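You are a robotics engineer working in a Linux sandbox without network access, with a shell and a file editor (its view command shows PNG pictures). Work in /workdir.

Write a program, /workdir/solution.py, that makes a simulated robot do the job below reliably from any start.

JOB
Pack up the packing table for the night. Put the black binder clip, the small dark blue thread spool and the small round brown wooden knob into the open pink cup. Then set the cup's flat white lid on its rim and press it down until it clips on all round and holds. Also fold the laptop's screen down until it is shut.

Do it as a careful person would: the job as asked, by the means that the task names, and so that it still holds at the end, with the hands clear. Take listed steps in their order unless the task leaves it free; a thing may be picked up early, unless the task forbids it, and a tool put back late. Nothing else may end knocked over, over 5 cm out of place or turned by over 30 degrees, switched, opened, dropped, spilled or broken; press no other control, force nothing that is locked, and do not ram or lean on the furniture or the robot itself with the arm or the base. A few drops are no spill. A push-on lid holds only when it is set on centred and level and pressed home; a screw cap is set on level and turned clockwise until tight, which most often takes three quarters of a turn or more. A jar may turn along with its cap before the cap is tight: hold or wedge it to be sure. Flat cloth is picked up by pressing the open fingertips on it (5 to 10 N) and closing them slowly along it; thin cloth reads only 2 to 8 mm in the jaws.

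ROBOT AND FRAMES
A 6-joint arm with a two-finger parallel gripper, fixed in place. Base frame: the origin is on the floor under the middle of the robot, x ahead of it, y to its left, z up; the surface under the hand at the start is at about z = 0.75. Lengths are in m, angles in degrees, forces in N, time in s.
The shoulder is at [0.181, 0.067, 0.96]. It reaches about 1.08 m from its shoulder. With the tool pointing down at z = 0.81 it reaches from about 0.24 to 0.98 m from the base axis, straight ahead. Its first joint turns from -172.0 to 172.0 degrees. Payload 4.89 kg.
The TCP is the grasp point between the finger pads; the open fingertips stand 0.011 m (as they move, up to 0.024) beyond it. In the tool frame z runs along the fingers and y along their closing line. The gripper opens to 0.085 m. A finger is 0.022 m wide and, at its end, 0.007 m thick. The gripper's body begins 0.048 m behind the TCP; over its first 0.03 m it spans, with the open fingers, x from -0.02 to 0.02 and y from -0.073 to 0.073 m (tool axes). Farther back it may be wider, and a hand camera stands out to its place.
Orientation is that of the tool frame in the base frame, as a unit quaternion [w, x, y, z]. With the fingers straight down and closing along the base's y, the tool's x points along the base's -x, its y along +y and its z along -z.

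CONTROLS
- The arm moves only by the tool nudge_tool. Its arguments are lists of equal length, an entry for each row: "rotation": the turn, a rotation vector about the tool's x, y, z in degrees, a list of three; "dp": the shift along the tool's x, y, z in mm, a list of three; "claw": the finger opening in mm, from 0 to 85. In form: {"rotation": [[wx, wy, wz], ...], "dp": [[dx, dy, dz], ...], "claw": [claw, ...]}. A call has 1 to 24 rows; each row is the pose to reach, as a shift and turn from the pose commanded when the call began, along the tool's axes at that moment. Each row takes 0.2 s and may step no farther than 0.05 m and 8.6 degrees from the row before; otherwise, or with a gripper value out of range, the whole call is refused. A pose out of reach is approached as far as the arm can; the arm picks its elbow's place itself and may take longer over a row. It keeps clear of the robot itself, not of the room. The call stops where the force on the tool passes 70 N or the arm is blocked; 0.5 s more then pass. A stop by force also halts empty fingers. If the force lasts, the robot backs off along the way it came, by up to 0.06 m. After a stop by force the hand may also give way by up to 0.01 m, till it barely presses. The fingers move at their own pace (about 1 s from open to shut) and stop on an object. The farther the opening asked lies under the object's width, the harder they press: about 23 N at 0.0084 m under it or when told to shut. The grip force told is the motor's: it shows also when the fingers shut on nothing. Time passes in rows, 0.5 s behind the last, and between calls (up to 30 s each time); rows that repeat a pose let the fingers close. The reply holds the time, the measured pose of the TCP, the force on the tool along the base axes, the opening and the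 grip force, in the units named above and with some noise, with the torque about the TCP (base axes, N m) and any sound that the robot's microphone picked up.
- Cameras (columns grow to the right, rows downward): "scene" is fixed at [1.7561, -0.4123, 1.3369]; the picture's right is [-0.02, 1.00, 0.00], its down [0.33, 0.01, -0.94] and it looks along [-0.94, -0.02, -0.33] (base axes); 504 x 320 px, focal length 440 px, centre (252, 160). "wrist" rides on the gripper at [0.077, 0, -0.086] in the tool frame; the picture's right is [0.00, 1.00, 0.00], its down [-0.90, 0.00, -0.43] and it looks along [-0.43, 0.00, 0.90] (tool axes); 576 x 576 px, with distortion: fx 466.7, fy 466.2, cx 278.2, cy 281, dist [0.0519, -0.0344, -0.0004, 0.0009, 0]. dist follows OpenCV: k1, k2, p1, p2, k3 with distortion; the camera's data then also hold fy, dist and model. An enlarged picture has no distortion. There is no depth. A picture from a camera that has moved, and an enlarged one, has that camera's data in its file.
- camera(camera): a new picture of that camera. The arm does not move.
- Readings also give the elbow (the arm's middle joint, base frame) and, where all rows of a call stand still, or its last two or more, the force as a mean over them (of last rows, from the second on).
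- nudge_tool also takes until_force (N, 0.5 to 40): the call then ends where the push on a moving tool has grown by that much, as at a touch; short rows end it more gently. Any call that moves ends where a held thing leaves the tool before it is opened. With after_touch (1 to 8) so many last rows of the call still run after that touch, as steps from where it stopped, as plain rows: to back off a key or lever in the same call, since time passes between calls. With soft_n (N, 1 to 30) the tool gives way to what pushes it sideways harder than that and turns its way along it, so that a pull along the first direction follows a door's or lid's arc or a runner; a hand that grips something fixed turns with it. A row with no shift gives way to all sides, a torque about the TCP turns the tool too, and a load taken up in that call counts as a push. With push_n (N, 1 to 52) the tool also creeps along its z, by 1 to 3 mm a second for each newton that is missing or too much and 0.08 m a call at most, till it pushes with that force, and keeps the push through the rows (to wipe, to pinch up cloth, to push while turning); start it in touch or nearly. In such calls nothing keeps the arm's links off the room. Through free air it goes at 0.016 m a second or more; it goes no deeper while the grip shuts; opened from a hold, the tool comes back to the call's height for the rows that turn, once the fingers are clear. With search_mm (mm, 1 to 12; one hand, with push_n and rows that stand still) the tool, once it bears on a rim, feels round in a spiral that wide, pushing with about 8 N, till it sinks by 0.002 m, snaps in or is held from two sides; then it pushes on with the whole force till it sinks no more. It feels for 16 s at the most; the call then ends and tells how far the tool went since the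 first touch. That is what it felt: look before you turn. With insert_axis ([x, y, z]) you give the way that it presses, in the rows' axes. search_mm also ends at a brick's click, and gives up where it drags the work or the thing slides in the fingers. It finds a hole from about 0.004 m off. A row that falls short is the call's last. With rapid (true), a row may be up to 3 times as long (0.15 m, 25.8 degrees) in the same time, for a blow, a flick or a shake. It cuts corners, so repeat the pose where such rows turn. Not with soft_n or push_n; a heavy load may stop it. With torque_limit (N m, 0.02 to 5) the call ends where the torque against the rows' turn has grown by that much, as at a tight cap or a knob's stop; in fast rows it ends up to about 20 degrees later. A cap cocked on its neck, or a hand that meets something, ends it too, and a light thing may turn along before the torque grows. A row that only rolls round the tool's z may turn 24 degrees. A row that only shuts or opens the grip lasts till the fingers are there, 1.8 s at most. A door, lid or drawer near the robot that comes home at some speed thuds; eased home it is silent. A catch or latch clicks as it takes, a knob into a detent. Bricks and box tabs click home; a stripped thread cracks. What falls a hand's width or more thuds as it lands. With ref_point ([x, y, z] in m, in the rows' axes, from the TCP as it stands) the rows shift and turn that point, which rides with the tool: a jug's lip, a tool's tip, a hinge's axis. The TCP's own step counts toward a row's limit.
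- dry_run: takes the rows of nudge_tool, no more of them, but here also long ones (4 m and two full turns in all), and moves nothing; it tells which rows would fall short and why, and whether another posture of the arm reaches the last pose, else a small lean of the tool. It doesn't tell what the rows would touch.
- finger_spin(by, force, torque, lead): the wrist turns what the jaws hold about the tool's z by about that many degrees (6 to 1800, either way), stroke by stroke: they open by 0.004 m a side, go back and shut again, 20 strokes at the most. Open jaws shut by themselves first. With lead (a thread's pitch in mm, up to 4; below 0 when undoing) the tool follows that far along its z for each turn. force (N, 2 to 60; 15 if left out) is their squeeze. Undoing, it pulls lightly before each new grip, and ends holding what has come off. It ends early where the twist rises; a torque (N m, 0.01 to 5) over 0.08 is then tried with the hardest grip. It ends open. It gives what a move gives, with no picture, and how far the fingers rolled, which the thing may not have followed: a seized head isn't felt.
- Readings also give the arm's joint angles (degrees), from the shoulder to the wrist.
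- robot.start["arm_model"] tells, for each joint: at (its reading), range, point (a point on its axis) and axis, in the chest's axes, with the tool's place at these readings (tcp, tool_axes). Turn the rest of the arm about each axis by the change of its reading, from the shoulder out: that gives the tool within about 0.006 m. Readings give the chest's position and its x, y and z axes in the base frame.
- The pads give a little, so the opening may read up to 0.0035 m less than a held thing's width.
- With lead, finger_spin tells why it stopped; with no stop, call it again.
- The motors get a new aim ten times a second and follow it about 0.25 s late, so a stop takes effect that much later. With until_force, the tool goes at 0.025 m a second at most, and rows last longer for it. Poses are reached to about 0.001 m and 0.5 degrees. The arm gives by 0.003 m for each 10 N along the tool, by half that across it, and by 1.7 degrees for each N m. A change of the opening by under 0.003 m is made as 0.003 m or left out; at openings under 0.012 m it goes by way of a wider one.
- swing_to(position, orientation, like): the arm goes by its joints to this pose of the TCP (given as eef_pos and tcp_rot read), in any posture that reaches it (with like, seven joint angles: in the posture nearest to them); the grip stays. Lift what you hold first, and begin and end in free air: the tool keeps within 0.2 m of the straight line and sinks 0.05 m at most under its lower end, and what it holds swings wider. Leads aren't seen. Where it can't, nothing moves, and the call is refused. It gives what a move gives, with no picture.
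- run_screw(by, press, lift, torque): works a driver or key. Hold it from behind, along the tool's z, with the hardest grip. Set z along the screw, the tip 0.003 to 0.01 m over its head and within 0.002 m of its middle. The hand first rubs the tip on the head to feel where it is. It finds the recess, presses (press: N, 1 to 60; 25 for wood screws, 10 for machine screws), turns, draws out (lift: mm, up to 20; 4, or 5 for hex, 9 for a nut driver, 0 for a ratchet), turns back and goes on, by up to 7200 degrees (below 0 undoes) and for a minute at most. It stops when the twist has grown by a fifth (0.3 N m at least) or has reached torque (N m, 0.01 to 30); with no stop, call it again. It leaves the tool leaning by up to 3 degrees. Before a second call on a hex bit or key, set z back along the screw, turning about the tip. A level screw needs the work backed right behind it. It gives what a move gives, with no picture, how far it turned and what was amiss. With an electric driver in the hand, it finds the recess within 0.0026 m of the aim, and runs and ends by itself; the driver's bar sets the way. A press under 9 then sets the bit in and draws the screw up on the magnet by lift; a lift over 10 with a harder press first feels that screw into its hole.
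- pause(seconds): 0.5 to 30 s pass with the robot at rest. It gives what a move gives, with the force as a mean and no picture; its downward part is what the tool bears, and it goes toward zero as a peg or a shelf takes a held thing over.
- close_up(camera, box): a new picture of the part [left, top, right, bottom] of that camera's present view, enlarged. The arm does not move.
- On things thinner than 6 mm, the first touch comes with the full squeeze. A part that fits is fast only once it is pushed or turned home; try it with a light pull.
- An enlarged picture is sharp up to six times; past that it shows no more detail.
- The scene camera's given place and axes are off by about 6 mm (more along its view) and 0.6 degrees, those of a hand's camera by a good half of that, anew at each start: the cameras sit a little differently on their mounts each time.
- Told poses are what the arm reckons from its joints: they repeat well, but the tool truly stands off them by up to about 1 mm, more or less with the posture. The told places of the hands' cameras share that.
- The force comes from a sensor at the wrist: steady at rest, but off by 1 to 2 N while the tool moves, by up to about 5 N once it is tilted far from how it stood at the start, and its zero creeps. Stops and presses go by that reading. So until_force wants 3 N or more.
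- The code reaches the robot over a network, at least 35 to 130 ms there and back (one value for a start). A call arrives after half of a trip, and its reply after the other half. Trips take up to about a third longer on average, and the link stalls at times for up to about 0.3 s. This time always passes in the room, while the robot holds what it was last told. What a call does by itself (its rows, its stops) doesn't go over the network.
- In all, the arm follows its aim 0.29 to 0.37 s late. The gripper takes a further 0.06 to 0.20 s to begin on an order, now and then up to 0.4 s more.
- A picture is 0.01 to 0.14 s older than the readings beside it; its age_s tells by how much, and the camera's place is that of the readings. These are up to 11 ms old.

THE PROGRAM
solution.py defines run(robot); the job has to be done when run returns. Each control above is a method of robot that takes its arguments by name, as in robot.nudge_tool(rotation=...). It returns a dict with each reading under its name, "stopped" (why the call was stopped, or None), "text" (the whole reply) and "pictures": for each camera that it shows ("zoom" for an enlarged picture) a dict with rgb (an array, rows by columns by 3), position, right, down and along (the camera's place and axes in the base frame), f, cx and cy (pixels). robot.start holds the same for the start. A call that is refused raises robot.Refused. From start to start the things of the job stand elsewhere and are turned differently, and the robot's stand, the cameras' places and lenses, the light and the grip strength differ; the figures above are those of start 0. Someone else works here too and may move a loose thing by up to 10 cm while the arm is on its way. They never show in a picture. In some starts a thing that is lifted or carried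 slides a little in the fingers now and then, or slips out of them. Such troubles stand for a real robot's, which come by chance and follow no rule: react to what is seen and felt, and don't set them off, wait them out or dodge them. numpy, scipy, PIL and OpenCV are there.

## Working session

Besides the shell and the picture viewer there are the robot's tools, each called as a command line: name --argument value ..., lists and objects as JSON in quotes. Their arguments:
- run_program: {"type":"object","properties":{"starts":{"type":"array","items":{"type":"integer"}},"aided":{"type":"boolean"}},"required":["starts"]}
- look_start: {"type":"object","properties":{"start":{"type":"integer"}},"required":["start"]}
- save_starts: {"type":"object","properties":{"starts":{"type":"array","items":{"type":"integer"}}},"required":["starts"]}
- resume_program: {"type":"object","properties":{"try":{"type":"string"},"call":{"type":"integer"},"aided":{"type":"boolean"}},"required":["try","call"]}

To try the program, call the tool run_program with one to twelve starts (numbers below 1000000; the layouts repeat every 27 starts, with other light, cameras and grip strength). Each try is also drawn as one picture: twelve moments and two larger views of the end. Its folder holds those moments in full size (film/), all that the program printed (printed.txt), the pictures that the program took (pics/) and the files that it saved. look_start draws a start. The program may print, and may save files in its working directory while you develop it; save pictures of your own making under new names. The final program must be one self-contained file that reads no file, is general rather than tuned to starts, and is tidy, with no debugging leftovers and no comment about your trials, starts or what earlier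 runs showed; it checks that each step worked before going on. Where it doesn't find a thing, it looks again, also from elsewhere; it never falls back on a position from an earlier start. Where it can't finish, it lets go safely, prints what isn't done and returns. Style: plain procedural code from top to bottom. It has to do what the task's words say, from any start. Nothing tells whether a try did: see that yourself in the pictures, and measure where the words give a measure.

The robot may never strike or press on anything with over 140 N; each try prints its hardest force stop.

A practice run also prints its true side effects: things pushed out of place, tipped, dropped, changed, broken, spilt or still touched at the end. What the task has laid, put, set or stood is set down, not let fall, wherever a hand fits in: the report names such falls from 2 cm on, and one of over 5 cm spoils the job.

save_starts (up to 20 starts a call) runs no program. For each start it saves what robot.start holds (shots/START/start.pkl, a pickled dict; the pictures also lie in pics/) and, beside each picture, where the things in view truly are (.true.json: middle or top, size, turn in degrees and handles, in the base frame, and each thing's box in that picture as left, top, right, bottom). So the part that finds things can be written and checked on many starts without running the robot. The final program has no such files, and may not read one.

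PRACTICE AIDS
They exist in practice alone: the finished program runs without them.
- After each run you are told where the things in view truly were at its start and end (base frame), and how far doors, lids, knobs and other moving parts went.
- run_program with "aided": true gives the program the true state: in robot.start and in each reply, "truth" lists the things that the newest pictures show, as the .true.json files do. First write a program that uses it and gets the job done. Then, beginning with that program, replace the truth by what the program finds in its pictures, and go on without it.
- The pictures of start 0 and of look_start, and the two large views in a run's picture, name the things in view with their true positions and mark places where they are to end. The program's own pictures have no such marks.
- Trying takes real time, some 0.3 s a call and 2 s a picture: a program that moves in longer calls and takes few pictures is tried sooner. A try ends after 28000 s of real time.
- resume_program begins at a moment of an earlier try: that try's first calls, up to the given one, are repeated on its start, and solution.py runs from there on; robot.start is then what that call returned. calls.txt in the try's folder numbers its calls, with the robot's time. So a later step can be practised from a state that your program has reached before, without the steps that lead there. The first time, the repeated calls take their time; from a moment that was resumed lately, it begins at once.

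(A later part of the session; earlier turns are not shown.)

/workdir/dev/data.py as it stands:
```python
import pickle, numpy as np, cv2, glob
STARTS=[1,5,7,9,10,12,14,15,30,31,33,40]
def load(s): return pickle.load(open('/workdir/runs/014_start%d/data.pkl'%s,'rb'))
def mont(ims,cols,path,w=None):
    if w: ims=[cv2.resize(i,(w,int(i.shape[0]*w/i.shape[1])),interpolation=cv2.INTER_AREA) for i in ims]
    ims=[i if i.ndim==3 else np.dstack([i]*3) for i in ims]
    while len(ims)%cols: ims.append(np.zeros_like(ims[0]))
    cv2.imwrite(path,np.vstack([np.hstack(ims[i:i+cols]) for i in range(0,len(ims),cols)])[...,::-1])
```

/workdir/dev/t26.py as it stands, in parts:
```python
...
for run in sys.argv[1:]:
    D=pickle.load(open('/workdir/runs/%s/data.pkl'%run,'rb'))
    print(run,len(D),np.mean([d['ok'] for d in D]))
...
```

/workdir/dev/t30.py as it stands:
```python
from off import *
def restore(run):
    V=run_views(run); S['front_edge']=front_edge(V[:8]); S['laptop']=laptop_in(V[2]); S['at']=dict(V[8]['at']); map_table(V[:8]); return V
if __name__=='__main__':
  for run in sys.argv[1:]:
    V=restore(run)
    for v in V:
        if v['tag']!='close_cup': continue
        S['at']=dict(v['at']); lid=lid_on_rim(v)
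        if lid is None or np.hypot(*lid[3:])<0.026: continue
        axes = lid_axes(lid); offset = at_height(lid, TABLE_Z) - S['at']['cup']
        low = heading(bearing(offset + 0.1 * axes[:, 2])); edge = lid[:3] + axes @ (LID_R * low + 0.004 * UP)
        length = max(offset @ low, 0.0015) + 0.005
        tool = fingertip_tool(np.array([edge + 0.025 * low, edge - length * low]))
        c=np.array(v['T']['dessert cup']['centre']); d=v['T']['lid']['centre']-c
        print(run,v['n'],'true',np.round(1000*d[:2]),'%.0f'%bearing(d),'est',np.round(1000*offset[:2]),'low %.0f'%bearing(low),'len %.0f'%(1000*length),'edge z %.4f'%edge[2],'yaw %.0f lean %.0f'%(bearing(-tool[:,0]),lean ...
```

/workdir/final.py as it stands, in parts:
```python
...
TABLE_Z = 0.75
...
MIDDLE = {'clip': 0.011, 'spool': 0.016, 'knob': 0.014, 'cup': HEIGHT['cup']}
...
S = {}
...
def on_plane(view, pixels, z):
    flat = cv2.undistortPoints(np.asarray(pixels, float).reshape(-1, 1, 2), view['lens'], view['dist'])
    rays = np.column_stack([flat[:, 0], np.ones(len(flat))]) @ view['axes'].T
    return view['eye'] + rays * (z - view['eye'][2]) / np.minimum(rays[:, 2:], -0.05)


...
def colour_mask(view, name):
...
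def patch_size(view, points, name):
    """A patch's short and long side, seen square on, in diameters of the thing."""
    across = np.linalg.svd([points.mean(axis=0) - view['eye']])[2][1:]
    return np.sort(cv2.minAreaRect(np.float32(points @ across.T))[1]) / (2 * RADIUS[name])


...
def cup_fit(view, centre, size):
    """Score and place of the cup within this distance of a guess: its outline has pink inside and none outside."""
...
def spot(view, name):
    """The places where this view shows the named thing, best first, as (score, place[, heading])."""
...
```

run_program --starts '[30,32,34,37,38,39,40,41,42,54]' --aided true

```text
start 30: the program ran to its end; ended at 275 s after 154 calls; force stops 0; side effects: none; picture: runs/040_start30/film.png
truly, at the start (base frame, m): binder clip middle [0.334, -0.012, 0.758], turned 109.0 degrees; dessert cup middle [0.554, -0.788, 0.785], turned 178.0 degrees; thread spool middle [0.451, -0.464, 0.765], turned -95.0 degrees; laptop lid middle [0.557, -0.437, 0.853], turned to 128.0 degrees (shut 0.0, open 135.0); swing tag middle [0.65, -0.14, 0.75], turned -85.0 degrees; laptop middle [0.73, -0.4, 0.757], turned 102.0 degrees; swing tag middle [0.65, -0.078, 0.75], turned -91.0 degrees; tag punch lever middle [0.879, -0.07, 0.886], turned to -0.0 degrees (shut 0.0, open 48.0); swing tag middle [0.65, -0.016, 0.75], turned -92.0 degrees
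truly, at the end (base frame, m): dessert cup middle [0.554, -0.791, 0.785], turned 176.0 degrees; laptop lid middle [0.718, -0.403, 0.768], turned to -0.0 degrees (shut 0.0, open 135.0); laptop middle [0.716, -0.403, 0.757], turned 103.0 degrees; tag punch lever middle [0.879, -0.07, 0.886], turned to -0.0 degrees (shut 0.0, open 48.0); swing tag middle [0.65, -0.14, 0.75], turned -85.0 degrees; tag punch middle [0.885, -0.07, 0.779], turned -90.0 degrees; swing tag middle [0.65, -0.078, 0.75], turned -91.0 degrees; paper cup middle [0.86, -0.73, 0.798], turned 180.0 degrees; swing tag middle [0.65, -0.016, 0.75], turned -92.0 degrees; crumpled tissue middle [0.672, -0.735, 0.77], turned -160.0 degrees
truly, parts that move: laptop lid turns from 0 (shut) to 135 (open) degrees: 128 at the start, -0 to 128 on the way, -0 at the end; tag punch lever turns from 0 (shut) to 48 (open) degrees: -0 at the start, -0 to -0 on the way, -0 at the end; snap press lever turns from 0 (shut) to 55 (open) degrees: -0 at the start, -0 to -0 on the way, -0 at the end; snap press ram slides from 0 (shut) to 60 (open) mm: -0 at the start, -0 to -0 on the way, -0 at the end
found clip:15 spool:1 knob:3 cup:3 lid:1 True
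  32 pick clip True [-162, 10, 0] w 0.032
  40 release_in_cup clip True [-58, 12, 0] w 0.0408
  51 pick spool True [-30, 20, 0] w 0.0252
  58 release_in_cup spool True [-58, 12, 0] w 0.0332
  69 pick knob True [-75, 10, 0] w 0.0272
  76 release_in_cup knob True [-58, 12, 0] w 0.0356
lid None
  94 pick_lid True [-56, 8, 0] w 0.0853
lid [ 0.7 -0.3 65.9 -3.  -0.6]
  114 nudge_lid None [-73, 0, 0] w 0.0853
lid [ 0.  -4.  64.  -0.2  0.3]
  ! 125 press_lid  ['heard: snap'] [0.5562, -0.7967, 0.8484] w 0.0
pressed -0.0058 14
  126 press_lid True [-59, 10, 0] w 0.0
lid [-0.2  0.1 62.7 -0.1  0.3]
  147 swing_screen True [-79, 1, -11] w 0.0448
The table is packed up.
t 274.8 cpu 22 calls 154 pics 24

start 32: the program ran to its end; ended at 721 s after 422 calls; force stops 0; side effects: none; picture: runs/040_start32/film.png
truly, at the start (base frame, m): binder clip middle [0.586, -0.116, 0.758], turned 108.0 degrees; dessert cup middle [0.462, -0.759, 0.785], turned 164.0 degrees; thread spool middle [0.436, -0.421, 0.765], turned 84.0 degrees; drawer knob middle [0.352, -0.624, 0.762], turned 171.0 degrees; laptop lid middle [0.607, -0.387, 0.853], turned to 128.0 degrees (shut 0.0, open 135.0); tape packet middle [0.01, -0.8, 0.947], turned 172.0 degrees; vest box middle [0.01, -0.798, 0.897], turned -179.0 degrees
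truly, at the end (base frame, m): dessert cup middle [0.462, -0.759, 0.785], turned 164.0 degrees; drawer knob middle [0.428, -0.492, 0.762], turned 151.0 degrees; laptop lid middle [0.779, -0.349, 0.768], turned to -0.0 degrees (shut 0.0, open 135.0); laptop middle [0.778, -0.349, 0.757], turned 102.0 degrees; tag punch lever middle [0.929, -0.02, 0.886], turned to -0.0 degrees (shut 0.0, open 48.0); swing tag middle [0.7, -0.09, 0.75], turned -85.0 degrees; tag punch middle [0.935, -0.02, 0.779], turned -90.0 degrees; swing tag middle [0.7, -0.028, 0.75], turned -91.0 degrees; paper cup middle [0.91, -0.68, 0.798], turned -180.0 degrees; crumpled tissue middle [0.722, -0.685, 0.77], turned -160.0 degrees
truly, parts that move: laptop lid turns from 0 (shut) to 135 (open) degrees: 128 at the start, -0 to 128 on the way, -0 at the end; tag punch lever turns from 0 (shut) to 48 (open) degrees: -0 at the start, -0 to -0 on the way, -0 at the end; snap press lever turns from 0 (shut) to 55 (open) degrees: -0 at the start, -0 to -0 on the way, -0 at the end
found clip:15 spool:2 knob:1 cup:1 lid:1 True
  31 pick clip True [18, 0, 0] w 0.0319
  39 release_in_cup clip True [-62, 0, 0] w 0.0396
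  51 pick spool False [-45, 0, 0] w 0.0576
  61 pick spool True [-60, 0, 0] w 0.0268
  ! 67 release_in_cup stopped in row 16: the force on the tool  [0.4677, -0.7695, 0.8078] w 0.0268
  70 release_in_cup spool True [-62, 0, 0] w 0.0356
  81 pick knob True [-60, 0, 0] w 0.0268
  103 put_down None [-62, 0, 0] w 0.0473
  106 search cup True [-62, 0, 0] w 0.0851
  113 pick knob True [-60, 0, 0] w 0.0273
  135 put_down None [-62, 0, 0] w 0.0473
  138 search cup True [-62, 0, 0] w 0.0851
  145 pick knob True [-60, 0, 0] w 0.0273
  167 put_down None [-62, 0, 0] w 0.0475
  170 search cup True [-62, 0, 0] w 0.0851
  177 pick knob True [-60, 0, 0] w 0.0264
  199 put_down None [-62, 0, 0] w 0.0469
  202 search cup True [-62, 0, 0] w 0.0847
  209 pick knob True [-60, 0, 0] w 0.0273
  231 put_down None [-62, 0, 0] w 0.0475
  234 search cup True [-62, 0, 0] w 0.0851
  241 pick knob True [-60, 0, 0] w 0.0273
  263 put_down None [-62, 0, 0] w 0.0473
  266 search cup True [-62, 0, 0] w 0.0851
  273 pick knob True [-60, 0, 0] w 0.0268
  295 put_down None [-62, 0, 0] w 0.0473
  298 search cup True [-62, 0, 0] w 0.0851
  305 pick knob True [-60, 0, 0] w 0.0268
  327 put_down None [-62, 0, 0] w 0.0473
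  330 search cup True [-62, 0, 0] w 0.0851
  337 pick knob True [-60, 0, 0] w 0.0268
  359 put_down None [-62, 0, 0] w 0.0473
  362 search cup True [-62, 0, 0] w 0.0851
  369 pick knob True [-60, 0, 0] w 0.0268
  391 put_down None [-62, 0, 0] w 0.0473
  394 search cup True [-62, 0, 0] w 0.0851
  415 swing_screen True [-78, 0, -11] w 0.0449
Not done: knob in the cup, lid on
t 720.5 cpu 57 calls 422 pics 98

start 34: the program ran to its end; ended at 725 s after 424 calls; force stops 0; side effects: none; picture: runs/040_start34/film.png
truly, at the start (base frame, m): binder clip middle [0.362, 0.127, 0.758], turned 42.0 degrees; dessert cup middle [0.407, -0.767, 0.785], turned 25.0 degrees; thread spool middle [0.451, -0.231, 0.765], turned 141.0 degrees; drawer knob middle [0.342, -0.622, 0.762], turned -78.0 degrees; laptop lid middle [0.557, -0.387, 0.853], turned to 128.0 degrees (shut 0.0, open 135.0); tape packet middle [-0.04, -0.8, 0.947], turned 172.0 degrees; vest box middle [-0.04, -0.798, 0.897], turned -179.0 degrees
truly, at the end (base frame, m): dessert cup middle [0.407, -0.767, 0.785], turned 24.0 degrees; drawer knob middle [0.375, -0.5, 0.762], turned -180.0 degrees; laptop lid middle [0.719, -0.35, 0.768], turned to -0.0 degrees (shut 0.0, open 135.0); laptop middle [0.717, -0.35, 0.757], turned 103.0 degrees; tag punch lever middle [0.879, -0.02, 0.886], turned to -0.0 degrees (shut 0.0, open 48.0); swing tag middle [0.65, -0.09, 0.75], turned -85.0 degrees; tag punch middle [0.885, -0.02, 0.779], turned -90.0 degrees; swing tag middle [0.65, -0.028, 0.75], turned -91.0 degrees; paper cup middle [0.86, -0.68, 0.798], turned -180.0 degrees; swing tag middle [0.65, 0.034, 0.75], turned -92.0 degrees; crumpled tissue middle [0.672, -0.685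, 0.77], turned -160.0 degrees
truly, parts that move: laptop lid turns from 0 (shut) to 135 (open) degrees: 128 at the start, -0 to 128 on the way, -0 at the end; snap press lever turns from 0 (shut) to 55 (open) degrees: -0 at the start, -0 to -0 on the way, -0 at the end; badge die tray slides from 0 (shut) to 80 (open) mm: 0 at the start, 0 to 0 on the way, 0 at the end; tag punch lever turns from 0 (shut) to 48 (open) degrees: -0 at the start, -0 to -0 on the way, -0 at the end; snap press ram slides from 0 (shut) to 60 (open) mm: -0 at the start, -0 to -0 on the way, -0 at the end
found clip:16 spool:2 knob:4 cup:2 lid:3 True
  32 pick clip True [-51, 0, 0] w 0.0318
  41 release_in_cup clip True [-65, 0, 0] w 0.0395
  53 pick spool False [-30, 30, 0] w 0.0581
  63 pick spool True [-30, 10, 0] w 0.0269
  ! 69 release_in_cup stopped in row 16: the force on the tool  [0.4121, -0.7789, 0.8102] w 0.0269
  72 release_in_cup spool True [-66, 0, 0] w 0.0357
  83 pick knob True [-15, 0, 0] w 0.0262
  105 put_down None [-65, 0, 0] w 0.0469
  108 search cup True [-65, 0, 0] w 0.0851
  115 pick knob True [-60, 0, 0] w 0.0269
  137 put_down None [-66, 0, 0] w 0.0473
  140 search cup True [-65, 0, 0] w 0.0851
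  147 pick knob True [-60, 0, 0] w 0.0269
  169 put_down None [-66, 0, 0] w 0.0473
  172 search cup True [-66, 0, 0] w 0.0851
  179 pick knob True [-60, 0, 0] w 0.0273
  201 put_down None [-66, 0, 0] w 0.0473
  204 search cup True [-66, 0, 0] w 0.0851
  211 pick knob True [-60, 0, 0] w 0.0269
  233 put_down None [-66, 0, 0] w 0.0473
  236 search cup True [-65, 0, 0] w 0.0851
  243 pick knob True [-60, 0, 0] w 0.0269
  265 put_down None [-66, 0, 0] w 0.0473
  268 search cup True [-66, 0, 0] w 0.0851
  275 pick knob True [-60, 0, 0] w 0.0273
  297 put_down None [-66, 0, 0] w 0.0473
  300 search cup True [-66, 0, 0] w 0.0851
  307 pick knob True [-60, 0, 0] w 0.0273
  329 put_down None [-66, 0, 0] w 0.0473
  332 search cup True [-66, 0, 0] w 0.0851
  339 pick knob True [-60, 0, 0] w 0.0269
  361 put_down None [-66, 0, 0] w 0.0473
  364 search cup True [-65, 0, 0] w 0.0851
  371 pick knob True [-60, 0, 0] w 0.0273
  393 put_down None [-66, 0, 0] w 0.0473
  396 search cup True [-66, 0, 0] w 0.0851
  417 swing_screen True [-78, 1, -10] w 0.0448
Not done: knob in the cup, lid on
t 725.2 cpu 57 calls 424 pics 98

start 37: the program ran to its end; ended at 718 s after 389 calls; force stops 0; side effects: none; picture: runs/040_start37/film.png
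truly, at the start (base frame, m): binder clip middle [0.47, -0.113, 0.758], turned -150.0 degrees; dessert cup middle [0.585, -0.743, 0.785], turned -174.0 degrees; thread spool middle [0.532, -0.256, 0.765], turned -20.0 degrees; drawer knob middle [0.41, -0.725, 0.762], turned 57.0 degrees; laptop lid middle [0.607, -0.387, 0.853], turned to 128.0 degrees (shut 0.0, open 135.0); lid middle [0.47, -0.63, 0.755], turned 180.0 degrees
truly, at the end (base frame, m): dessert cup middle [0.585, -0.743, 0.785], turned -174.0 degrees; thread spool middle [0.594, -0.752, 0.775], turned -61.0 degrees; drawer knob middle [0.428, -0.499, 0.762], turned -16.0 degrees; laptop lid middle [0.779, -0.347, 0.768], turned to -0.0 degrees (shut 0.0, open 135.0); laptop middle [0.777, -0.348, 0.757], turned 102.0 degrees; tag punch lever middle [0.929, -0.02, 0.886], turned to -0.0 degrees (shut 0.0, open 48.0); swing tag middle [0.7, -0.09, 0.75], turned -85.0 degrees; tag punch middle [0.935, -0.02, 0.779], turned -90.0 degrees; swing tag middle [0.7, -0.028, 0.75], turned -91.0 degrees; paper cup middle [0.91, -0.68, 0.798], turned -180.0 degrees; swing tag middle [0.7, 0.034, 0.75], turned -92.0 degrees; crumpled tissue middle [0.722, -0.685, 0.77], turned -160.0 degrees
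truly, parts that move: laptop lid turns from 0 (shut) to 135 (open) degrees: 128 at the start, -0 to 128 on the way, -0 at the end; tag punch lever turns from 0 (shut) to 48 (open) degrees: -0 at the start, -0 to -0 on the way, -0 at the end; snap press ram slides from 0 (shut) to 60 (open) mm: -0 at the start, -0 to -0 on the way, -0 at the end; snap press lever turns from 0 (shut) to 55 (open) degrees: -0 at the start, -0 to -0 on the way, -0 at the end
found clip:12 spool:2 knob:2 cup:1 lid:3 True
  31 pick clip True [-60, 10, 0] w 0.0321
  39 release_in_cup clip True [-55, 8, 0] w 0.0408
  50 pick spool True [-15, 39, 0] w 0.0267
  58 release_in_cup spool True [-55, 8, 0] w 0.0348
  69 pick knob True [-60, 0, 1] w 0.0264
  91 put_down None [-54, 8, 0] w 0.0468
  94 search cup True [-55, 0, 0] w 0.0849
  101 pick knob True [-60, 0, 0] w 0.0267
  123 put_down None [-55, 8, 0] w 0.0468
  126 search cup True [-55, 0, 0] w 0.0849
  134 pick knob False [-60, 0, 0] w 0.0585
  144 pick knob True [-30, 20, 0] w 0.0273
  166 put_down None [-55, 8, 0] w 0.0453
  169 search cup True [-55, 0, 0] w 0.0852
  176 pick knob True [-45, 0, 0] w 0.0267
  198 put_down None [-55, 8, 0] w 0.0471
  201 search cup True [-55, 0, 0] w 0.0852
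  208 pick knob True [-45, 0, 0] w 0.0273
  230 put_down None [-55, 8, 0] w 0.0477
  233 search cup True [-55, 0, 0] w 0.0852
  240 pick knob True [-45, 0, 0] w 0.0273
  262 put_down None [-55, 8, 0] w 0.0471
  265 search cup True [-55, 0, 0] w 0.0852
  272 pick knob True [-45, 0, 0] w 0.0267
  294 put_down None [-55, 8, 0] w 0.0471
  297 search cup True [-55, 0, 0] w 0.0852
  304 pick knob True [-45, 0, 0] w 0.0273
  326 put_down None [-55, 8, 0] w 0.0471
  329 search cup True [-55, 0, 0] w 0.0852
  336 pick knob True [-45, 0, 0] w 0.0273
  358 put_down None [-55, 8, 0] w 0.0465
  361 search cup True [-55, 0, 0] w 0.0852
  382 swing_screen True [-78, -1, -11] w 0.0447
Not done: knob in the cup, lid on
t 718.1 cpu 54 calls 389 pics 90

start 38: the program ran to its end; ended at 745 s after 422 calls; force stops 0; side effects: none; picture: runs/040_start38/film.png
truly, at the start (base frame, m): binder clip middle [0.423, -0.044, 0.758], turned -11.0 degrees; dessert cup middle [0.528, -0.682, 0.785], turned -178.0 degrees; thread spool middle [0.509, -0.111, 0.765], turned -80.0 degrees; drawer knob middle [0.313, -0.658, 0.762], turned 22.0 degrees; laptop lid middle [0.557, -0.387, 0.853], turned to 128.0 degrees (shut 0.0, open 135.0)
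truly, at the end (base frame, m): dessert cup middle [0.528, -0.682, 0.785], turned -178.0 degrees; thread spool middle [0.516, -0.662, 0.774], turned -122.0 degrees; drawer knob middle [0.391, -0.776, 0.762], turned 81.0 degrees; laptop lid middle [0.727, -0.35, 0.768], turned to -0.0 degrees (shut 0.0, open 135.0); laptop middle [0.725, -0.35, 0.757], turned 103.0 degrees; tag punch lever middle [0.879, -0.02, 0.886], turned to -0.0 degrees (shut 0.0, open 48.0); swing tag middle [0.65, -0.09, 0.75], turned -85.0 degrees; tag punch middle [0.885, -0.02, 0.779], turned -90.0 degrees; swing tag middle [0.65, -0.028, 0.75], turned -91.0 degrees; swing tag middle [0.65, 0.034, 0.75], turned -92.0 degrees
truly, parts that move: laptop lid turns from 0 (shut) to 135 (open) degrees: 128 at the start, -0 to 128 on the way, -0 at the end; snap press lever turns from 0 (shut) to 55 (open) degrees: -0 at the start, -0 to -0 on the way, -0 at the end; tag punch lever turns from 0 (shut) to 48 (open) degrees: -0 at the start, -0 to -0 on the way, -0 at the end
found clip:15 spool:3 knob:1 cup:1 lid:2 True
  32 pick clip False [-102, 0, 0] w 0.0585
  42 pick clip True [-96, 30, 0] w 0.032
  50 release_in_cup clip True [-55, 0, 0] w 0.0399
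  61 pick spool True [-15, 0, 0] w 0.0252
  ! 67 release_in_cup stopped in row 16: the force on the tool  [0.5363, -0.6928, 0.808] w 0.0252
  70 release_in_cup spool True [-55, 0, 0] w 0.0332
  81 pick knob True [-75, 0, 0] w 0.0275
  103 put_down None [-56, 0, 0] w 0.0479
  106 search cup True [-56, 0, 0] w 0.0852
  113 pick knob True [-60, 0, 0] w 0.0275
  135 put_down None [-56, 0, 0] w 0.0479
  138 search cup True [-56, 0, 0] w 0.0852
  145 pick knob True [-60, 0, 0] w 0.0269
  167 put_down None [-55, 0, 0] w 0.0476
  170 search cup True [-56, 0, 0] w 0.0852
  177 pick knob True [-60, 0, 0] w 0.0269
  199 put_down None [-56, 0, 0] w 0.0476
  202 search cup True [-56, 0, 0] w 0.0852
  209 pick knob True [-60, 0, 0] w 0.0272
  231 put_down None [-56, 0, 0] w 0.0476
  234 search cup True [-56, 0, 0] w 0.0852
  241 pick knob True [-60, 0, 0] w 0.0275
  263 put_down None [-56, 0, 0] w 0.0479
  266 search cup True [-56, 0, 0] w 0.0852
  273 pick knob True [-60, 0, 0] w 0.0269
  295 put_down None [-55, 0, 0] w 0.0476
  298 search cup True [-56, 0, 0] w 0.0852
  305 pick knob True [-60, 0, 0] w 0.0269
  327 put_down None [-56, 0, 0] w 0.0476
  330 search cup True [-56, 0, 0] w 0.0852
  337 pick knob True [-60, 0, 0] w 0.0272
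  359 put_down None [-56, 0, 0] w 0.0476
  362 search cup True [-55, 0, 0] w 0.0852
  369 pick knob True [-60, 0, 0] w 0.0275
  391 put_down None [-55, 0, 0] w 0.0479
  394 search cup True [-56, 0, 0] w 0.0852
  415 swing_screen True [-78, 0, -11] w 0.0449
Not done: knob in the cup, lid on
t 745.2 cpu 55 calls 422 pics 98

start 39: the program ran to its end; ended at 306 s after 165 calls; force stops 0; side effects: none; picture: runs/040_start39/film.png
truly, at the start (base frame, m): binder clip middle [0.411, -0.094, 0.758], turned 87.0 degrees; dessert cup middle [0.396, -0.89, 0.785], turned -147.0 degrees; thread spool middle [0.533, -0.146, 0.765], turned -115.0 degrees; drawer knob middle [0.276, -0.951, 0.762], turned -123.0 degrees; laptop lid middle [0.507, -0.487, 0.853], turned to 128.0 degrees (shut 0.0, open 135.0)
truly, at the end (base frame, m): dessert cup middle [0.397, -0.892, 0.785], turned -147.0 degrees; laptop lid middle [0.677, -0.45, 0.768], turned to -0.0 degrees (shut 0.0, open 135.0); laptop middle [0.675, -0.45, 0.757], turned 103.0 degrees; tag punch lever middle [0.829, -0.12, 0.886], turned to -0.0 degrees (shut 0.0, open 48.0); swing tag middle [0.6, -0.19, 0.75], turned -85.0 degrees; tag punch middle [0.835, -0.12, 0.779], turned -90.0 degrees; swing tag middle [0.6, -0.128, 0.75], turned -91.0 degrees; paper cup middle [0.81, -0.78, 0.798], turned -180.0 degrees; swing tag middle [0.6, -0.066, 0.75], turned -92.0 degrees; crumpled tissue middle [0.622, -0.785, 0.77], turned -160.0 degrees
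truly, parts that move: laptop lid turns from 0 (shut) to 135 (open) degrees: 128 at the start, -0 to 128 on the way, -0 at the end; snap press lever turns from 0 (shut) to 55 (open) degrees: -0 at the start, -0 to -0 on the way, -0 at the end; badge press lever turns from 0 (shut) to 55 (open) degrees: -0 at the start, -0 to -0 on the way, -0 at the end; snap press ram slides from 0 (shut) to 60 (open) mm: -0 at the start, -0 to -0 on the way, -0 at the end; tag punch lever turns from 0 (shut) to 48 (open) degrees: -0 at the start, -0 to -0 on the way, -0 at the end; badge die tray slides from 0 (shut) to 80 (open) mm: 0 at the start, 0 to 0 on the way, 0 at the end
found clip:16 spool:2 knob:0 cup:0 lid:0 True
  31 pick clip True [-3, 10, 0] w 0.032
  39 release_in_cup clip True [-69, 18, 0] w 0.04
  52 pick spool False [-15, 0, 0] w 0.058
  62 pick spool True [0, 0, 0] w 0.0256
  70 release_in_cup spool True [-70, 18, 0] w 0.0331
  81 pick knob True [-74, 20, 0] w 0.0272
  ! 86 release_in_cup stopped in row 12: the force on the tool  [0.3905, -0.8765, 0.8299] w 0.0272
  92 release_in_cup knob True [-70, 18, 0] w 0.0356
lid None
  110 pick_lid True [-79, 8, 0] w 0.0852
lid [ 0.8 -1.1 65.7  0.2 -0.1]
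  ! 136 press_lid  ['heard: snap'] [0.3985, -0.8965, 0.8489] w 0.0
pressed -0.0058 21
  137 press_lid True [-69, 15, 0] w 0.0
lid [-0.   0.3 64.4  0.3 -0. ]
  158 swing_screen True [-78, 0, -12] w 0.0449
The table is packed up.
t 306.1 cpu 23 calls 165 pics 25

start 40: the program ran to its end; ended at 335 s after 189 calls; force stops 0; side effects: none; picture: runs/040_start40/film.png
truly, at the start (base frame, m): binder clip middle [0.52, -0.014, 0.758], turned -137.0 degrees; dessert cup middle [0.548, -0.83, 0.785], turned -63.0 degrees; thread spool middle [0.56, -0.178, 0.765], turned 123.0 degrees; drawer knob middle [0.392, -0.805, 0.762], turned 9.0 degrees; laptop lid middle [0.607, -0.437, 0.853], turned to 128.0 degrees (shut 0.0, open 135.0)
truly, at the end (base frame, m): dessert cup middle [0.548, -0.829, 0.785], turned -64.0 degrees; laptop lid middle [0.777, -0.399, 0.768], turned to -0.0 degrees (shut 0.0, open 135.0); laptop middle [0.775, -0.4, 0.757], turned 102.0 degrees; tag punch lever middle [0.929, -0.07, 0.886], turned to -0.0 degrees (shut 0.0, open 48.0); swing tag middle [0.7, -0.14, 0.75], turned -85.0 degrees; tag punch middle [0.935, -0.07, 0.779], turned -90.0 degrees; swing tag middle [0.7, -0.078, 0.75], turned -91.0 degrees; paper cup middle [0.91, -0.73, 0.798], turned -180.0 degrees; swing tag middle [0.7, -0.016, 0.75], turned -92.0 degrees; crumpled tissue middle [0.722, -0.735, 0.77], turned -160.0 degrees
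truly, parts that move: laptop lid turns from 0 (shut) to 135 (open) degrees: 128 at the start, -0 to 128 on the way, -0 at the end; snap press ram slides from 0 (shut) to 60 (open) mm: -0 at the start, -0 to -0 on the way, -0 at the end; badge die tray slides from 0 (shut) to 80 (open) mm: 0 at the start, 0 to 0 on the way, 0 at the end; snap press lever turns from 0 (shut) to 55 (open) degrees: -0 at the start, -0 to -0 on the way, -0 at the end; tag punch lever turns from 0 (shut) to 48 (open) degrees: -0 at the start, -0 to -0 on the way, -0 at the end; badge press ram slides from 0 (shut) to 60 (open) mm: -0 at the start, -0 to -0 on the way, -0 at the end
found clip:14 spool:1 knob:1 cup:1 lid:1 True
  32 pick clip False [-48, 20, 0] w 0.0581
  42 pick clip True [-90, 20, 0] w 0.032
  ! 43 carry_to_cup stopped in row 22: the held thing left t  [0.4218, -0.3754, 0.8207] w 0.0
  47 search clip True [-46, 0, 0] w 0.0853
  54 pick clip True [-78, 10, 0] w 0.032
  62 release_in_cup clip True [-59, 20, 0] w 0.0408
  73 pick spool True [-15, 0, 0] w 0.0269
  81 release_in_cup spool True [-59, 20, 0] w 0.0343
  92 pick knob True [-75, 0, 0] w 0.0272
  105 release_in_cup knob True [-59, 20, 0] w 0.0357
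lid None
  126 pick_lid False [-56, 8, 0] w 0.0853
  137 pick_lid True [-57, 8, 0] w 0.0853
lid [ 0.9 -1.3 63.1 -0.3  0. ]
  ! 160 press_lid  ['heard: snap'] [0.55, -0.8322, 0.8478] w 0.0
pressed -0.0069 16
  161 press_lid True [-59, 16, 0] w 0.0
lid [-0.2 -0.2 62.1 -0.2 -0.1]
  182 swing_screen True [-77, -1, -11] w 0.0449
The table is packed up.
t 334.6 cpu 28 calls 189 pics 30

start 41: the program ran to its end; ended at 274 s after 148 calls; force stops 0; side effects: none; picture: runs/040_start41/film.png
truly, at the start (base frame, m): binder clip middle [0.457, 0.053, 0.758], turned -124.0 degrees; dessert cup middle [0.457, -0.822, 0.785], turned 112.0 degrees; thread spool middle [0.314, -0.225, 0.765], turned -42.0 degrees; drawer knob middle [0.525, -0.678, 0.762], turned 87.0 degrees; laptop lid middle [0.557, -0.437, 0.853], turned to 128.0 degrees (shut 0.0, open 135.0)
truly, at the end (base frame, m): dessert cup middle [0.458, -0.823, 0.785], turned 113.0 degrees; laptop lid middle [0.721, -0.4, 0.768], turned to -0.0 degrees (shut 0.0, open 135.0); laptop middle [0.719, -0.4, 0.757], turned 104.0 degrees; tag punch lever middle [0.879, -0.07, 0.886], turned to -0.0 degrees (shut 0.0, open 48.0); swing tag middle [0.65, -0.14, 0.75], turned -85.0 degrees; tag punch middle [0.885, -0.07, 0.779], turned -90.0 degrees; swing tag middle [0.65, -0.078, 0.75], turned -91.0 degrees; paper cup middle [0.86, -0.73, 0.798], turned -180.0 degrees; swing tag middle [0.65, -0.016, 0.75], turned -92.0 degrees; crumpled tissue middle [0.672, -0.735, 0.77], turned -160.0 degrees
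truly, parts that move: laptop lid turns from 0 (shut) to 135 (open) degrees: 128 at the start, -0 to 128 on the way, -0 at the end; snap press lever turns from 0 (shut) to 55 (open) degrees: -0 at the start, -0 to -0 on the way, -0 at the end; snap press ram slides from 0 (shut) to 60 (open) mm: -0 at the start, -0 to -0 on the way, -0 at the end; badge die tray slides from 0 (shut) to 80 (open) mm: 0 at the start, 0 to 0 on the way, 0 at the end; tag punch lever turns from 0 (shut) to 48 (open) degrees: -0 at the start, -0 to -0 on the way, -0 at the end
found clip:14 spool:0 knob:1 cup:1 lid:2 True
  32 pick clip True [-33, 10, 0] w 0.0321
  41 release_in_cup clip True [-65, 10, 0] w 0.0407
  52 pick spool True [-45, 0, 0] w 0.0267
  60 release_in_cup spool True [-64, 10, 0] w 0.0349
  71 pick knob True [15, 10, 0] w 0.0267
  78 release_in_cup knob True [-64, 10, 0] w 0.0351
lid None
  96 pick_lid True [-56, 8, 0] w 0.0853
lid [ 0.4 -0.  64.7 -0.3 -0.4]
  ! 119 press_lid  ['heard: snap'] [0.462, -0.8303, 0.8472] w 0.0
pressed -0.0064 14
  120 press_lid True [-64, 6, 0] w 0.0
lid [-0.3 -0.  63.4 -0.3 -0.4]
  141 swing_screen True [-78, 0, -12] w 0.0448
The table is packed up.
t 273.6 cpu 22 calls 148 pics 23

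start 42: the program ran to its end; ended at 275 s after 147 calls; force stops 0; side effects: none; picture: runs/040_start42/film.png
truly, at the start (base frame, m): binder clip middle [0.387, 0.045, 0.758], turned -145.0 degrees; dessert cup middle [0.435, -0.757, 0.785], turned -81.0 degrees; thread spool middle [0.509, -0.037, 0.765], turned 164.0 degrees; drawer knob middle [0.255, -0.796, 0.762], turned 0.0 degrees; laptop lid middle [0.507, -0.387, 0.853], turned to 128.0 degrees (shut 0.0, open 135.0); tape packet middle [-0.09, -0.8, 0.947], turned 172.0 degrees; vest box middle [-0.09, -0.798, 0.897], turned -179.0 degrees; bagged leads middle [-0.025, -0.958, 1.05], turned 180.0 degrees; label box middle [-0.065, -0.798, 0.81], turned 179.0 degrees
truly, at the end (base frame, m): dessert cup middle [0.435, -0.757, 0.785], turned -79.0 degrees; laptop lid middle [0.677, -0.351, 0.768], turned to -0.0 degrees (shut 0.0, open 135.0); laptop middle [0.675, -0.351, 0.757], turned 103.0 degrees; tag punch lever middle [0.829, -0.02, 0.886], turned to -0.0 degrees (shut 0.0, open 48.0); swing tag middle [0.6, -0.09, 0.75], turned -85.0 degrees; tag punch middle [0.835, -0.02, 0.779], turned -90.0 degrees; swing tag middle [0.6, -0.028, 0.75], turned -91.0 degrees; paper cup middle [0.81, -0.68, 0.798], turned 180.0 degrees; swing tag middle [0.6, 0.034, 0.75], turned -92.0 degrees; crumpled tissue middle [0.622, -0.685, 0.77], turned -160.0 degrees
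truly, parts that move: laptop lid turns from 0 (shut) to 135 (open) degrees: 128 at the start, -0 to 128 on the way, -0 at the end; snap press ram slides from 0 (shut) to 60 (open) mm: -0 at the start, -0 to -0 on the way, -0 at the end; tag punch lever turns from 0 (shut) to 48 (open) degrees: -0 at the start, -0 to -0 on the way, -0 at the end
found clip:15 spool:1 knob:0 cup:1 lid:1 True
  31 pick clip True [-54, 0, 0] w 0.0318
  39 release_in_cup clip True [-64, 0, 0] w 0.0395
  51 pick spool True [0, 0, 0] w 0.0255
  59 release_in_cup spool True [-64, 0, 0] w 0.0336
  70 pick knob True [-75, 0, 0] w 0.0269
  ! 75 release_in_cup stopped in row 16: the force on the tool  [0.4291, -0.7447, 0.8045] w 0.0269
  78 release_in_cup knob True [-64, 0, 0] w 0.0353
lid None
  96 pick_lid True [-56, 8, 0] w 0.0851
lid [ 0.4 -0.6 64.1 -0.3 -0.1]
  ! 118 press_lid  ['heard: snap'] [0.4356, -0.7573, 0.8466] w 0.0
pressed -0.0060 13
  119 press_lid True [-63, 0, 0] w 0.0
lid [-0.2 -0.1 62.7 -0.2 -0.1]
  140 swing_screen True [-78, 0, -12] w 0.0448
The table is packed up.
t 274.6 cpu 22 calls 147 pics 23

start 54: the program ran to its end; ended at 420 s after 228 calls; force stops 0; side effects: laptop was pushed out of place; picture: runs/040_start54/film.png
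truly, at the start (base frame, m): binder clip middle [0.376, -0.229, 0.758], turned -110.0 degrees; dessert cup middle [0.513, -0.846, 0.785], turned 92.0 degrees; thread spool middle [0.485, -0.159, 0.765], turned 65.0 degrees; drawer knob middle [0.52, -0.728, 0.762], turned 84.0 degrees; laptop lid middle [0.557, -0.437, 0.853], turned to 128.0 degrees (shut 0.0, open 135.0); lid middle [0.42, -0.68, 0.755], turned 180.0 degrees
truly, at the end (base frame, m): dessert cup middle [0.516, -0.849, 0.785], turned 93.0 degrees; laptop lid middle [0.826, -0.382, 0.876], turned to 83.2 degrees (shut 0.0, open 135.0); laptop middle [0.922, -0.372, 0.757], turned 96.0 degrees; tag punch lever middle [0.879, -0.07, 0.886], turned to -0.0 degrees (shut 0.0, open 48.0); swing tag middle [0.65, -0.14, 0.75], turned -85.0 degrees; tag punch middle [0.885, -0.07, 0.779], turned -90.0 degrees; swing tag middle [0.65, -0.078, 0.75], turned -91.0 degrees; paper cup middle [0.86, -0.73, 0.798], turned -180.0 degrees; swing tag middle [0.65, -0.016, 0.75], turned -92.0 degrees; crumpled tissue middle [0.672, -0.735, 0.77], turned -160.0 degrees
truly, parts that move: laptop lid turns from 0 (shut) to 135 (open) degrees: 128 at the start, 83.2 to 128 on the way, 83.2 at the end; tag punch lever turns from 0 (shut) to 48 (open) degrees: -0 at the start, -0 to -0 on the way, -0 at the end
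found clip:12 spool:2 knob:2 cup:2 lid:4 True
  31 pick clip True [-21, 10, 0] w 0.032
  39 release_in_cup clip True [-62, 20, 0] w 0.04
  51 pick spool False [-15, 0, 0] w 0.058
  61 pick spool True [-30, 0, 0] w 0.0266
  69 release_in_cup spool True [-62, 20, 0] w 0.0349
  80 pick knob True [-60, 0, 0] w 0.0266
  ! 99 put_down stopped in row 23: the held thing left t  [0.396, -0.5523, 0.8193] w 0.0
  102 put_down None [-61, 20, 0] w 0.0202
  105 search cup True [-62, 2, 0] w 0.0853
  115 pick knob True [-60, 0, 0] w 0.0216
  122 release_in_cup knob True [-62, 21, 0] w 0.0288
lid None
  140 pick_lid True [-56, 8, 0] w 0.0842
lid [ 0.5 -1.1 65.1 -0.1 -0.2]
  ! 166 press_lid  ['heard: snap'] [0.5176, -0.8518, 0.8475] w 0.0
pressed -0.0073 22
  167 press_lid True [-62, 17, 0] w 0.0
lid [ 0.4 -0.6 63.7 -0.1 -0.2]
  ! 183 swing_screen stopped in row 6: the held thing left th  [0.669, -0.3027, 0.9463] w 0.0439
  ! 184 swing_screen stopped in row 4: the held thing left th  [0.671, -0.3028, 0.9477] w 0.0338
  186 swing_screen False [-77, 0, 0] w 0.0446
Not done: laptop shut
t 420.4 cpu 55 calls 228 pics 42
```

```bash
cd /workdir && cat dev/t40.py dev/mont.py; cat runs/040_start32/calls.txt | sed -n 60,106p | cut -c1-260
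```

```text
"""crops round a thing: t40.py name run:n,n ..."""
from off import *
from t30 import restore
name=sys.argv[1]; ims=[]
for spec in sys.argv[2:]:
    run,ns=spec.split(':'); V=restore(run)
    for v in V:
        if str(v['n']) not in ns.split(','): continue
        S['at']=dict(v['at']); tp=true_pos(v,name); ss=spot(v,name)
        im=v['rgb'].copy(); m=colour_mask(v,name).astype(np.uint8)
        c=project(v,tp).astype(int); h=int(0.045*467/np.linalg.norm(v['eye']-tp))
        def crop(a): return cv2.resize(cv2.getRectSubPix(a,(2*h,2*h),tuple(map(float,c))),(240,240),interpolation=cv2.INTER_LINEAR)
        ov=im.copy(); ov[m>0]=(0.5*ov[m>0]+(0,127,0)).astype(np.uint8)
        ch=np.clip(128+400*v['yellow'],0,255).astype(np.uint8)
        a=np.vstack([crop(im),crop(ov),crop(np.dstack([ch]*3))]); cv2.putText(a,'%s:%d'%(run[-7:],v['n']),(3,15),0,0.5,(255,255,0),1); ims.append(a)
        print(run,v['n'],v['tag'],[(round(s[0],2),np.round(1000*(s[1]-tp)[:2]).tolist(),*s[2:]) for s in ss],v['T'][NAMES[name]]['yaw'],v['T'][NAMES[name]].get('tilt'))
cv2.imwrite('/tmp/m.png',np.hstack(ims)[...,::-1])
import sys,cv2,numpy as np
out=sys.argv[1]; cols=int(sys.argv[2]); w=int(sys.argv[3]); fs=sys.argv[4:]
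ims=[]
for f in fs:
    i=cv2.imread(f); h=int(i.shape[0]*w/i.shape[1]); i=cv2.resize(i,(w,h),interpolation=cv2.INTER_AREA if w<i.shape[1] else cv2.INTER_CUBIC)
    cv2.putText(i,'/'.join(f.split('/')[-3:]).replace('/pics','')[-34:],(3,12),0,0.4,(0,255,255),1); ims.append(i)
H=max(i.shape[0] for i in ims)
ims=[np.pad(i,((0,H-i.shape[0]),(0,0),(0,0))) for i in ims]
while len(ims)%cols: ims.append(np.zeros_like(ims[0]))
cv2.imwrite(out,np.vstack([np.hstack(ims[i:i+cols]) for i in range(0,len(ims),cols)]))
60 110.5 s nudge_tool
61 111.8 s nudge_tool
62 118.0 s nudge_tool
63 119.0 s nudge_tool
64 119.9 s nudge_tool
65 119.9 s camera
66 121.1 s nudge_tool
67 125.1 s nudge_tool
68 126.0 s nudge_tool
69 127.0 s nudge_tool
70 128.8 s nudge_tool
71 129.9 s nudge_tool
72 131.7 s nudge_tool
73 132.6 s nudge_tool
74 132.6 s camera
75 135.5 s nudge_tool
76 136.3 s nudge_tool
77 136.5 s camera
78 137.9 s nudge_tool
79 141.5 s nudge_tool
80 143.0 s nudge_tool
81 144.2 s nudge_tool
82 148.2 s nudge_tool
83 149.0 s nudge_tool
84 149.1 s camera
85 151.4 s nudge_tool
86 152.2 s nudge_tool
87 152.3 s camera
88 156.5 s nudge_tool
89 157.4 s nudge_tool
90 157.4 s camera
91 159.7 s nudge_tool
92 160.6 s nudge_tool
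93 160.6 s camera
94 164.8 s nudge_tool
95 165.6 s nudge_tool
96 165.7 s camera
97 168.1 s nudge_tool
98 169.0 s nudge_tool
99 169.0 s camera
100 173.8 s nudge_tool
101 176.7 s nudge_tool
102 178.3 s nudge_tool
103 180.0 s nudge_tool
104 183.2 s nudge_tool
105 184.1 s nudge_tool
106 184.2 s camera
```

```bash
cd /workdir && cat runs/040_start54/calls.txt | sed -n 168,192p | cut -c1-300; ls runs/040_start54 runs/040_start54/film
```

```text
168 276.8 s nudge_tool
169 277.7 s nudge_tool
170 277.8 s camera
171 283.4 s nudge_tool
172 284.3 s nudge_tool
173 284.4 s camera
174 290.5 s nudge_tool
175 295.7 s nudge_tool
176 296.8 s nudge_tool
177 298.5 s nudge_tool
178 300.3 s nudge_tool
179 302.2 s nudge_tool
180 304.1 s nudge_tool
181 306.0 s nudge_tool
182 307.9 s nudge_tool
183 310.0 s nudge_tool
184 311.8 s nudge_tool
185 313.9 s nudge_tool
186 316.6 s nudge_tool
187 321.2 s nudge_tool
188 322.1 s nudge_tool
189 322.2 s camera
190 329.2 s nudge_tool
191 330.1 s nudge_tool
192 330.2 s camera
runs/040_start54:
calls.txt
data.pkl
film
film.png
pics
printed.txt
solution.py

runs/040_start54/film:
00_0s.png
01_21s.png
02_49s.png
03_75s.png
04_97s.png
05_127s.png
06_152s.png
07_191s.png
08_228s.png
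09_284s.png
10_337s.png
11_420s.png
```

```bash
cd /workdir && cat > dev/t50.py <<'E'
"""montage of views: t50.py cols width run:n,n ..."""
from off import *
cols,w=int(sys.argv[1]),int(sys.argv[2]); ims=[]
for spec in sys.argv[3:]:
    run,ns=spec.split(':'); d=pickle.load(open(glob.glob('/workdir/runs/%s/data.pkl'%run)[0],'rb'))
    for x in d:
        if str(x['n']) in ns.split(','):
            im=cv2.resize(x['pic']['rgb'],(w,w),interpolation=cv2.INTER_AREA); cv2.putText(im,'%s %d %s'%(run,x['n'],x['tag']),(3,15),0,0.45,(255,255,0),1); ims.append(im)
while len(ims)%cols: ims.append(ims[0]*0)
cv2.imwrite('/tmp/m.png',np.vstack([np.hstack(ims[i:i+cols]) for i in range(0,len(ims),cols)])[...,::-1])
E
cd dev && python t50.py 3 380 040_start32:65,74,84,87,90,93
```

```text
(no output)
```

View /tmp/m.png

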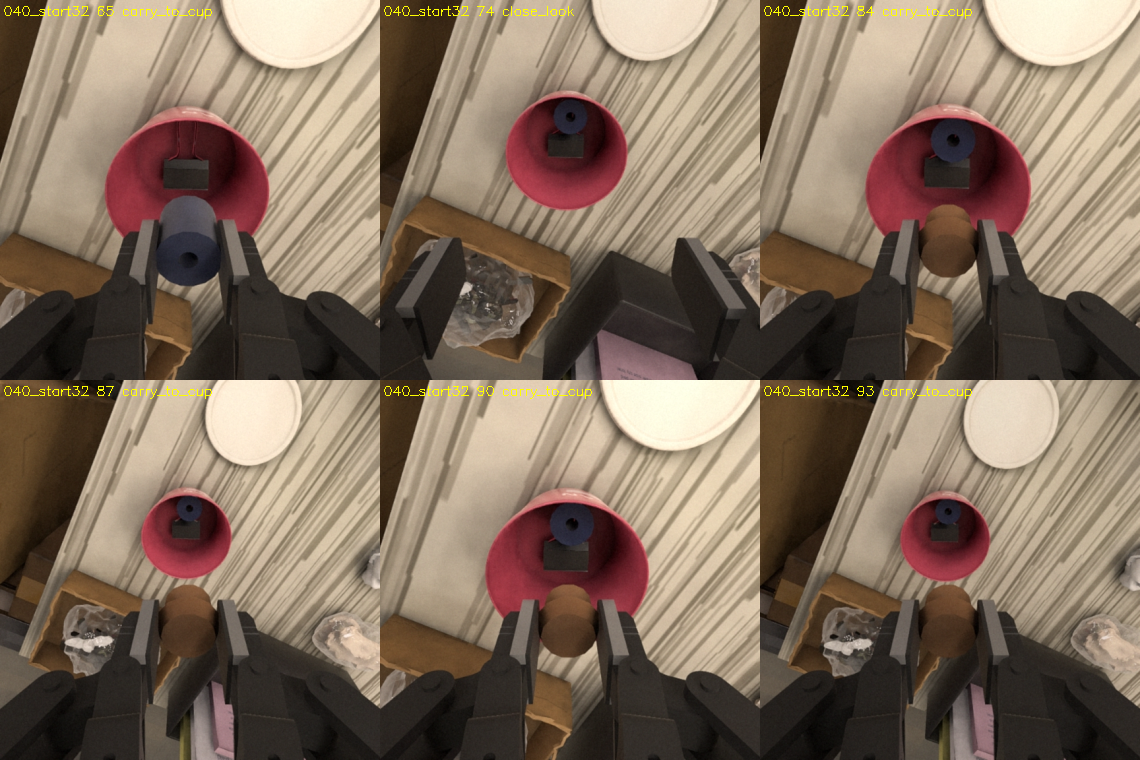

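```bash
cd /workdir/dev && cat t30.py | head -30; cat > t51.py <<'E'
from off import *
from t30 import restore
for spec in sys.argv[1:]:
    run,ns=spec.split(':'); V=restore(run)
    for v in V:
        if str(v['n']) not in ns.split(','): continue
        S['at']=dict(v['at']); name='cup'
        z = TABLE_Z + MIDDLE[name]
        per_mm = 0.001 * v['lens'][0, 0] / (v['eye'][2] - z)
        brush = cv2.getStructuringElement(cv2.MORPH_ELLIPSE, (2 * int(2 * per_mm + 0.5) + 1,) * 2)
        mask = colour_mask(v, name).astype(np.uint8)
        for o in cv2.findContours(cv2.morphologyEx(mask, cv2.MORPH_OPEN, brush), cv2.RETR_EXTERNAL, cv2.CHAIN_APPROX_NONE)[0]:
            p=on_plane(v,o,z); print(run,v['n'],patch_size(v,p,name),cup_fit(v,p.mean(axis=0),0.08),S['at']['cup'])
        print(spot(v,'cup'))
E
python t51.py 040_start32:65,84,87 040_start37:72
```

```text
from off import *
def restore(run):
    V=run_views(run); S['front_edge']=front_edge(V[:8]); S['laptop']=laptop_in(V[2]); S['at']=dict(V[8]['at']); map_table(V[:8]); return V
if __name__=='__main__':
  for run in sys.argv[1:]:
    V=restore(run)
    for v in V:
        if v['tag']!='close_cup': continue
        S['at']=dict(v['at']); lid=lid_on_rim(v)
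        if lid is None or np.hypot(*lid[3:])<0.026: continue
        axes = lid_axes(lid); offset = at_height(lid, TABLE_Z) - S['at']['cup']
        low = heading(bearing(offset + 0.1 * axes[:, 2])); edge = lid[:3] + axes @ (LID_R * low + 0.004 * UP)
        length = max(offset @ low, 0.0015) + 0.005
        tool = fingertip_tool(np.array([edge + 0.025 * low, edge - length * low]))
        c=np.array(v['T']['dessert cup']['centre']); d=v['T']['lid']['centre']-c
        print(run,v['n'],'true',np.round(1000*d[:2]),'%.0f'%bearing(d),'est',np.round(1000*offset[:2]),'low %.0f'%bearing(low),'len %.0f'%(1000*length),'edge z %.4f'%edge[2],'yaw %.0f lean %.0f'%(bearing(-tool[:,0]),lean_of(tool)))
040_start32 65 [0.5  0.99] (np.float64(0.8514285496303013), array([ 0.46, -0.76,  0.82])) [ 0.46 -0.76  0.75]
[(np.float64(0.8514285496303013), array([ 0.46, -0.76,  0.82]))]
040_start32 84 [0.36 0.46] (np.float64(0.8589732033865792), array([ 0.46, -0.76,  0.82])) [ 0.46 -0.76  0.75]
040_start32 84 [0.34 0.52] (np.float64(0.8588951110839844), array([ 0.46, -0.76,  0.82])) [ 0.46 -0.76  0.75]
[]
040_start32 87 [0.83 0.99] (np.float64(0.9590243267756636), array([ 0.46, -0.76,  0.82])) [ 0.46 -0.76  0.75]
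[(np.float64(0.9590243267756636), array([ 0.46, -0.76,  0.82]))]
040_start37 72 [0.35 0.45] (np.float64(0.8148828778948103), array([ 0.59, -0.74,  0.82])) [ 0.59 -0.74  0.75]
040_start37 72 [0.4  0.51] (np.float64(0.8148828778948103), array([ 0.59, -0.74,  0.82])) [ 0.59 -0.74  0.75]
[]
```

```bash
cd /workdir && python dev/mont.py /tmp/m.png 2 620 runs/040_start54/film/09_284s.png runs/040_start54/film/10_337s.png; cd dev; cp /tmp/m.png /tmp/m1.png; python t50.py 3 380 040_start54:170,173,189,192,195,198
```

```text
(no output)
```

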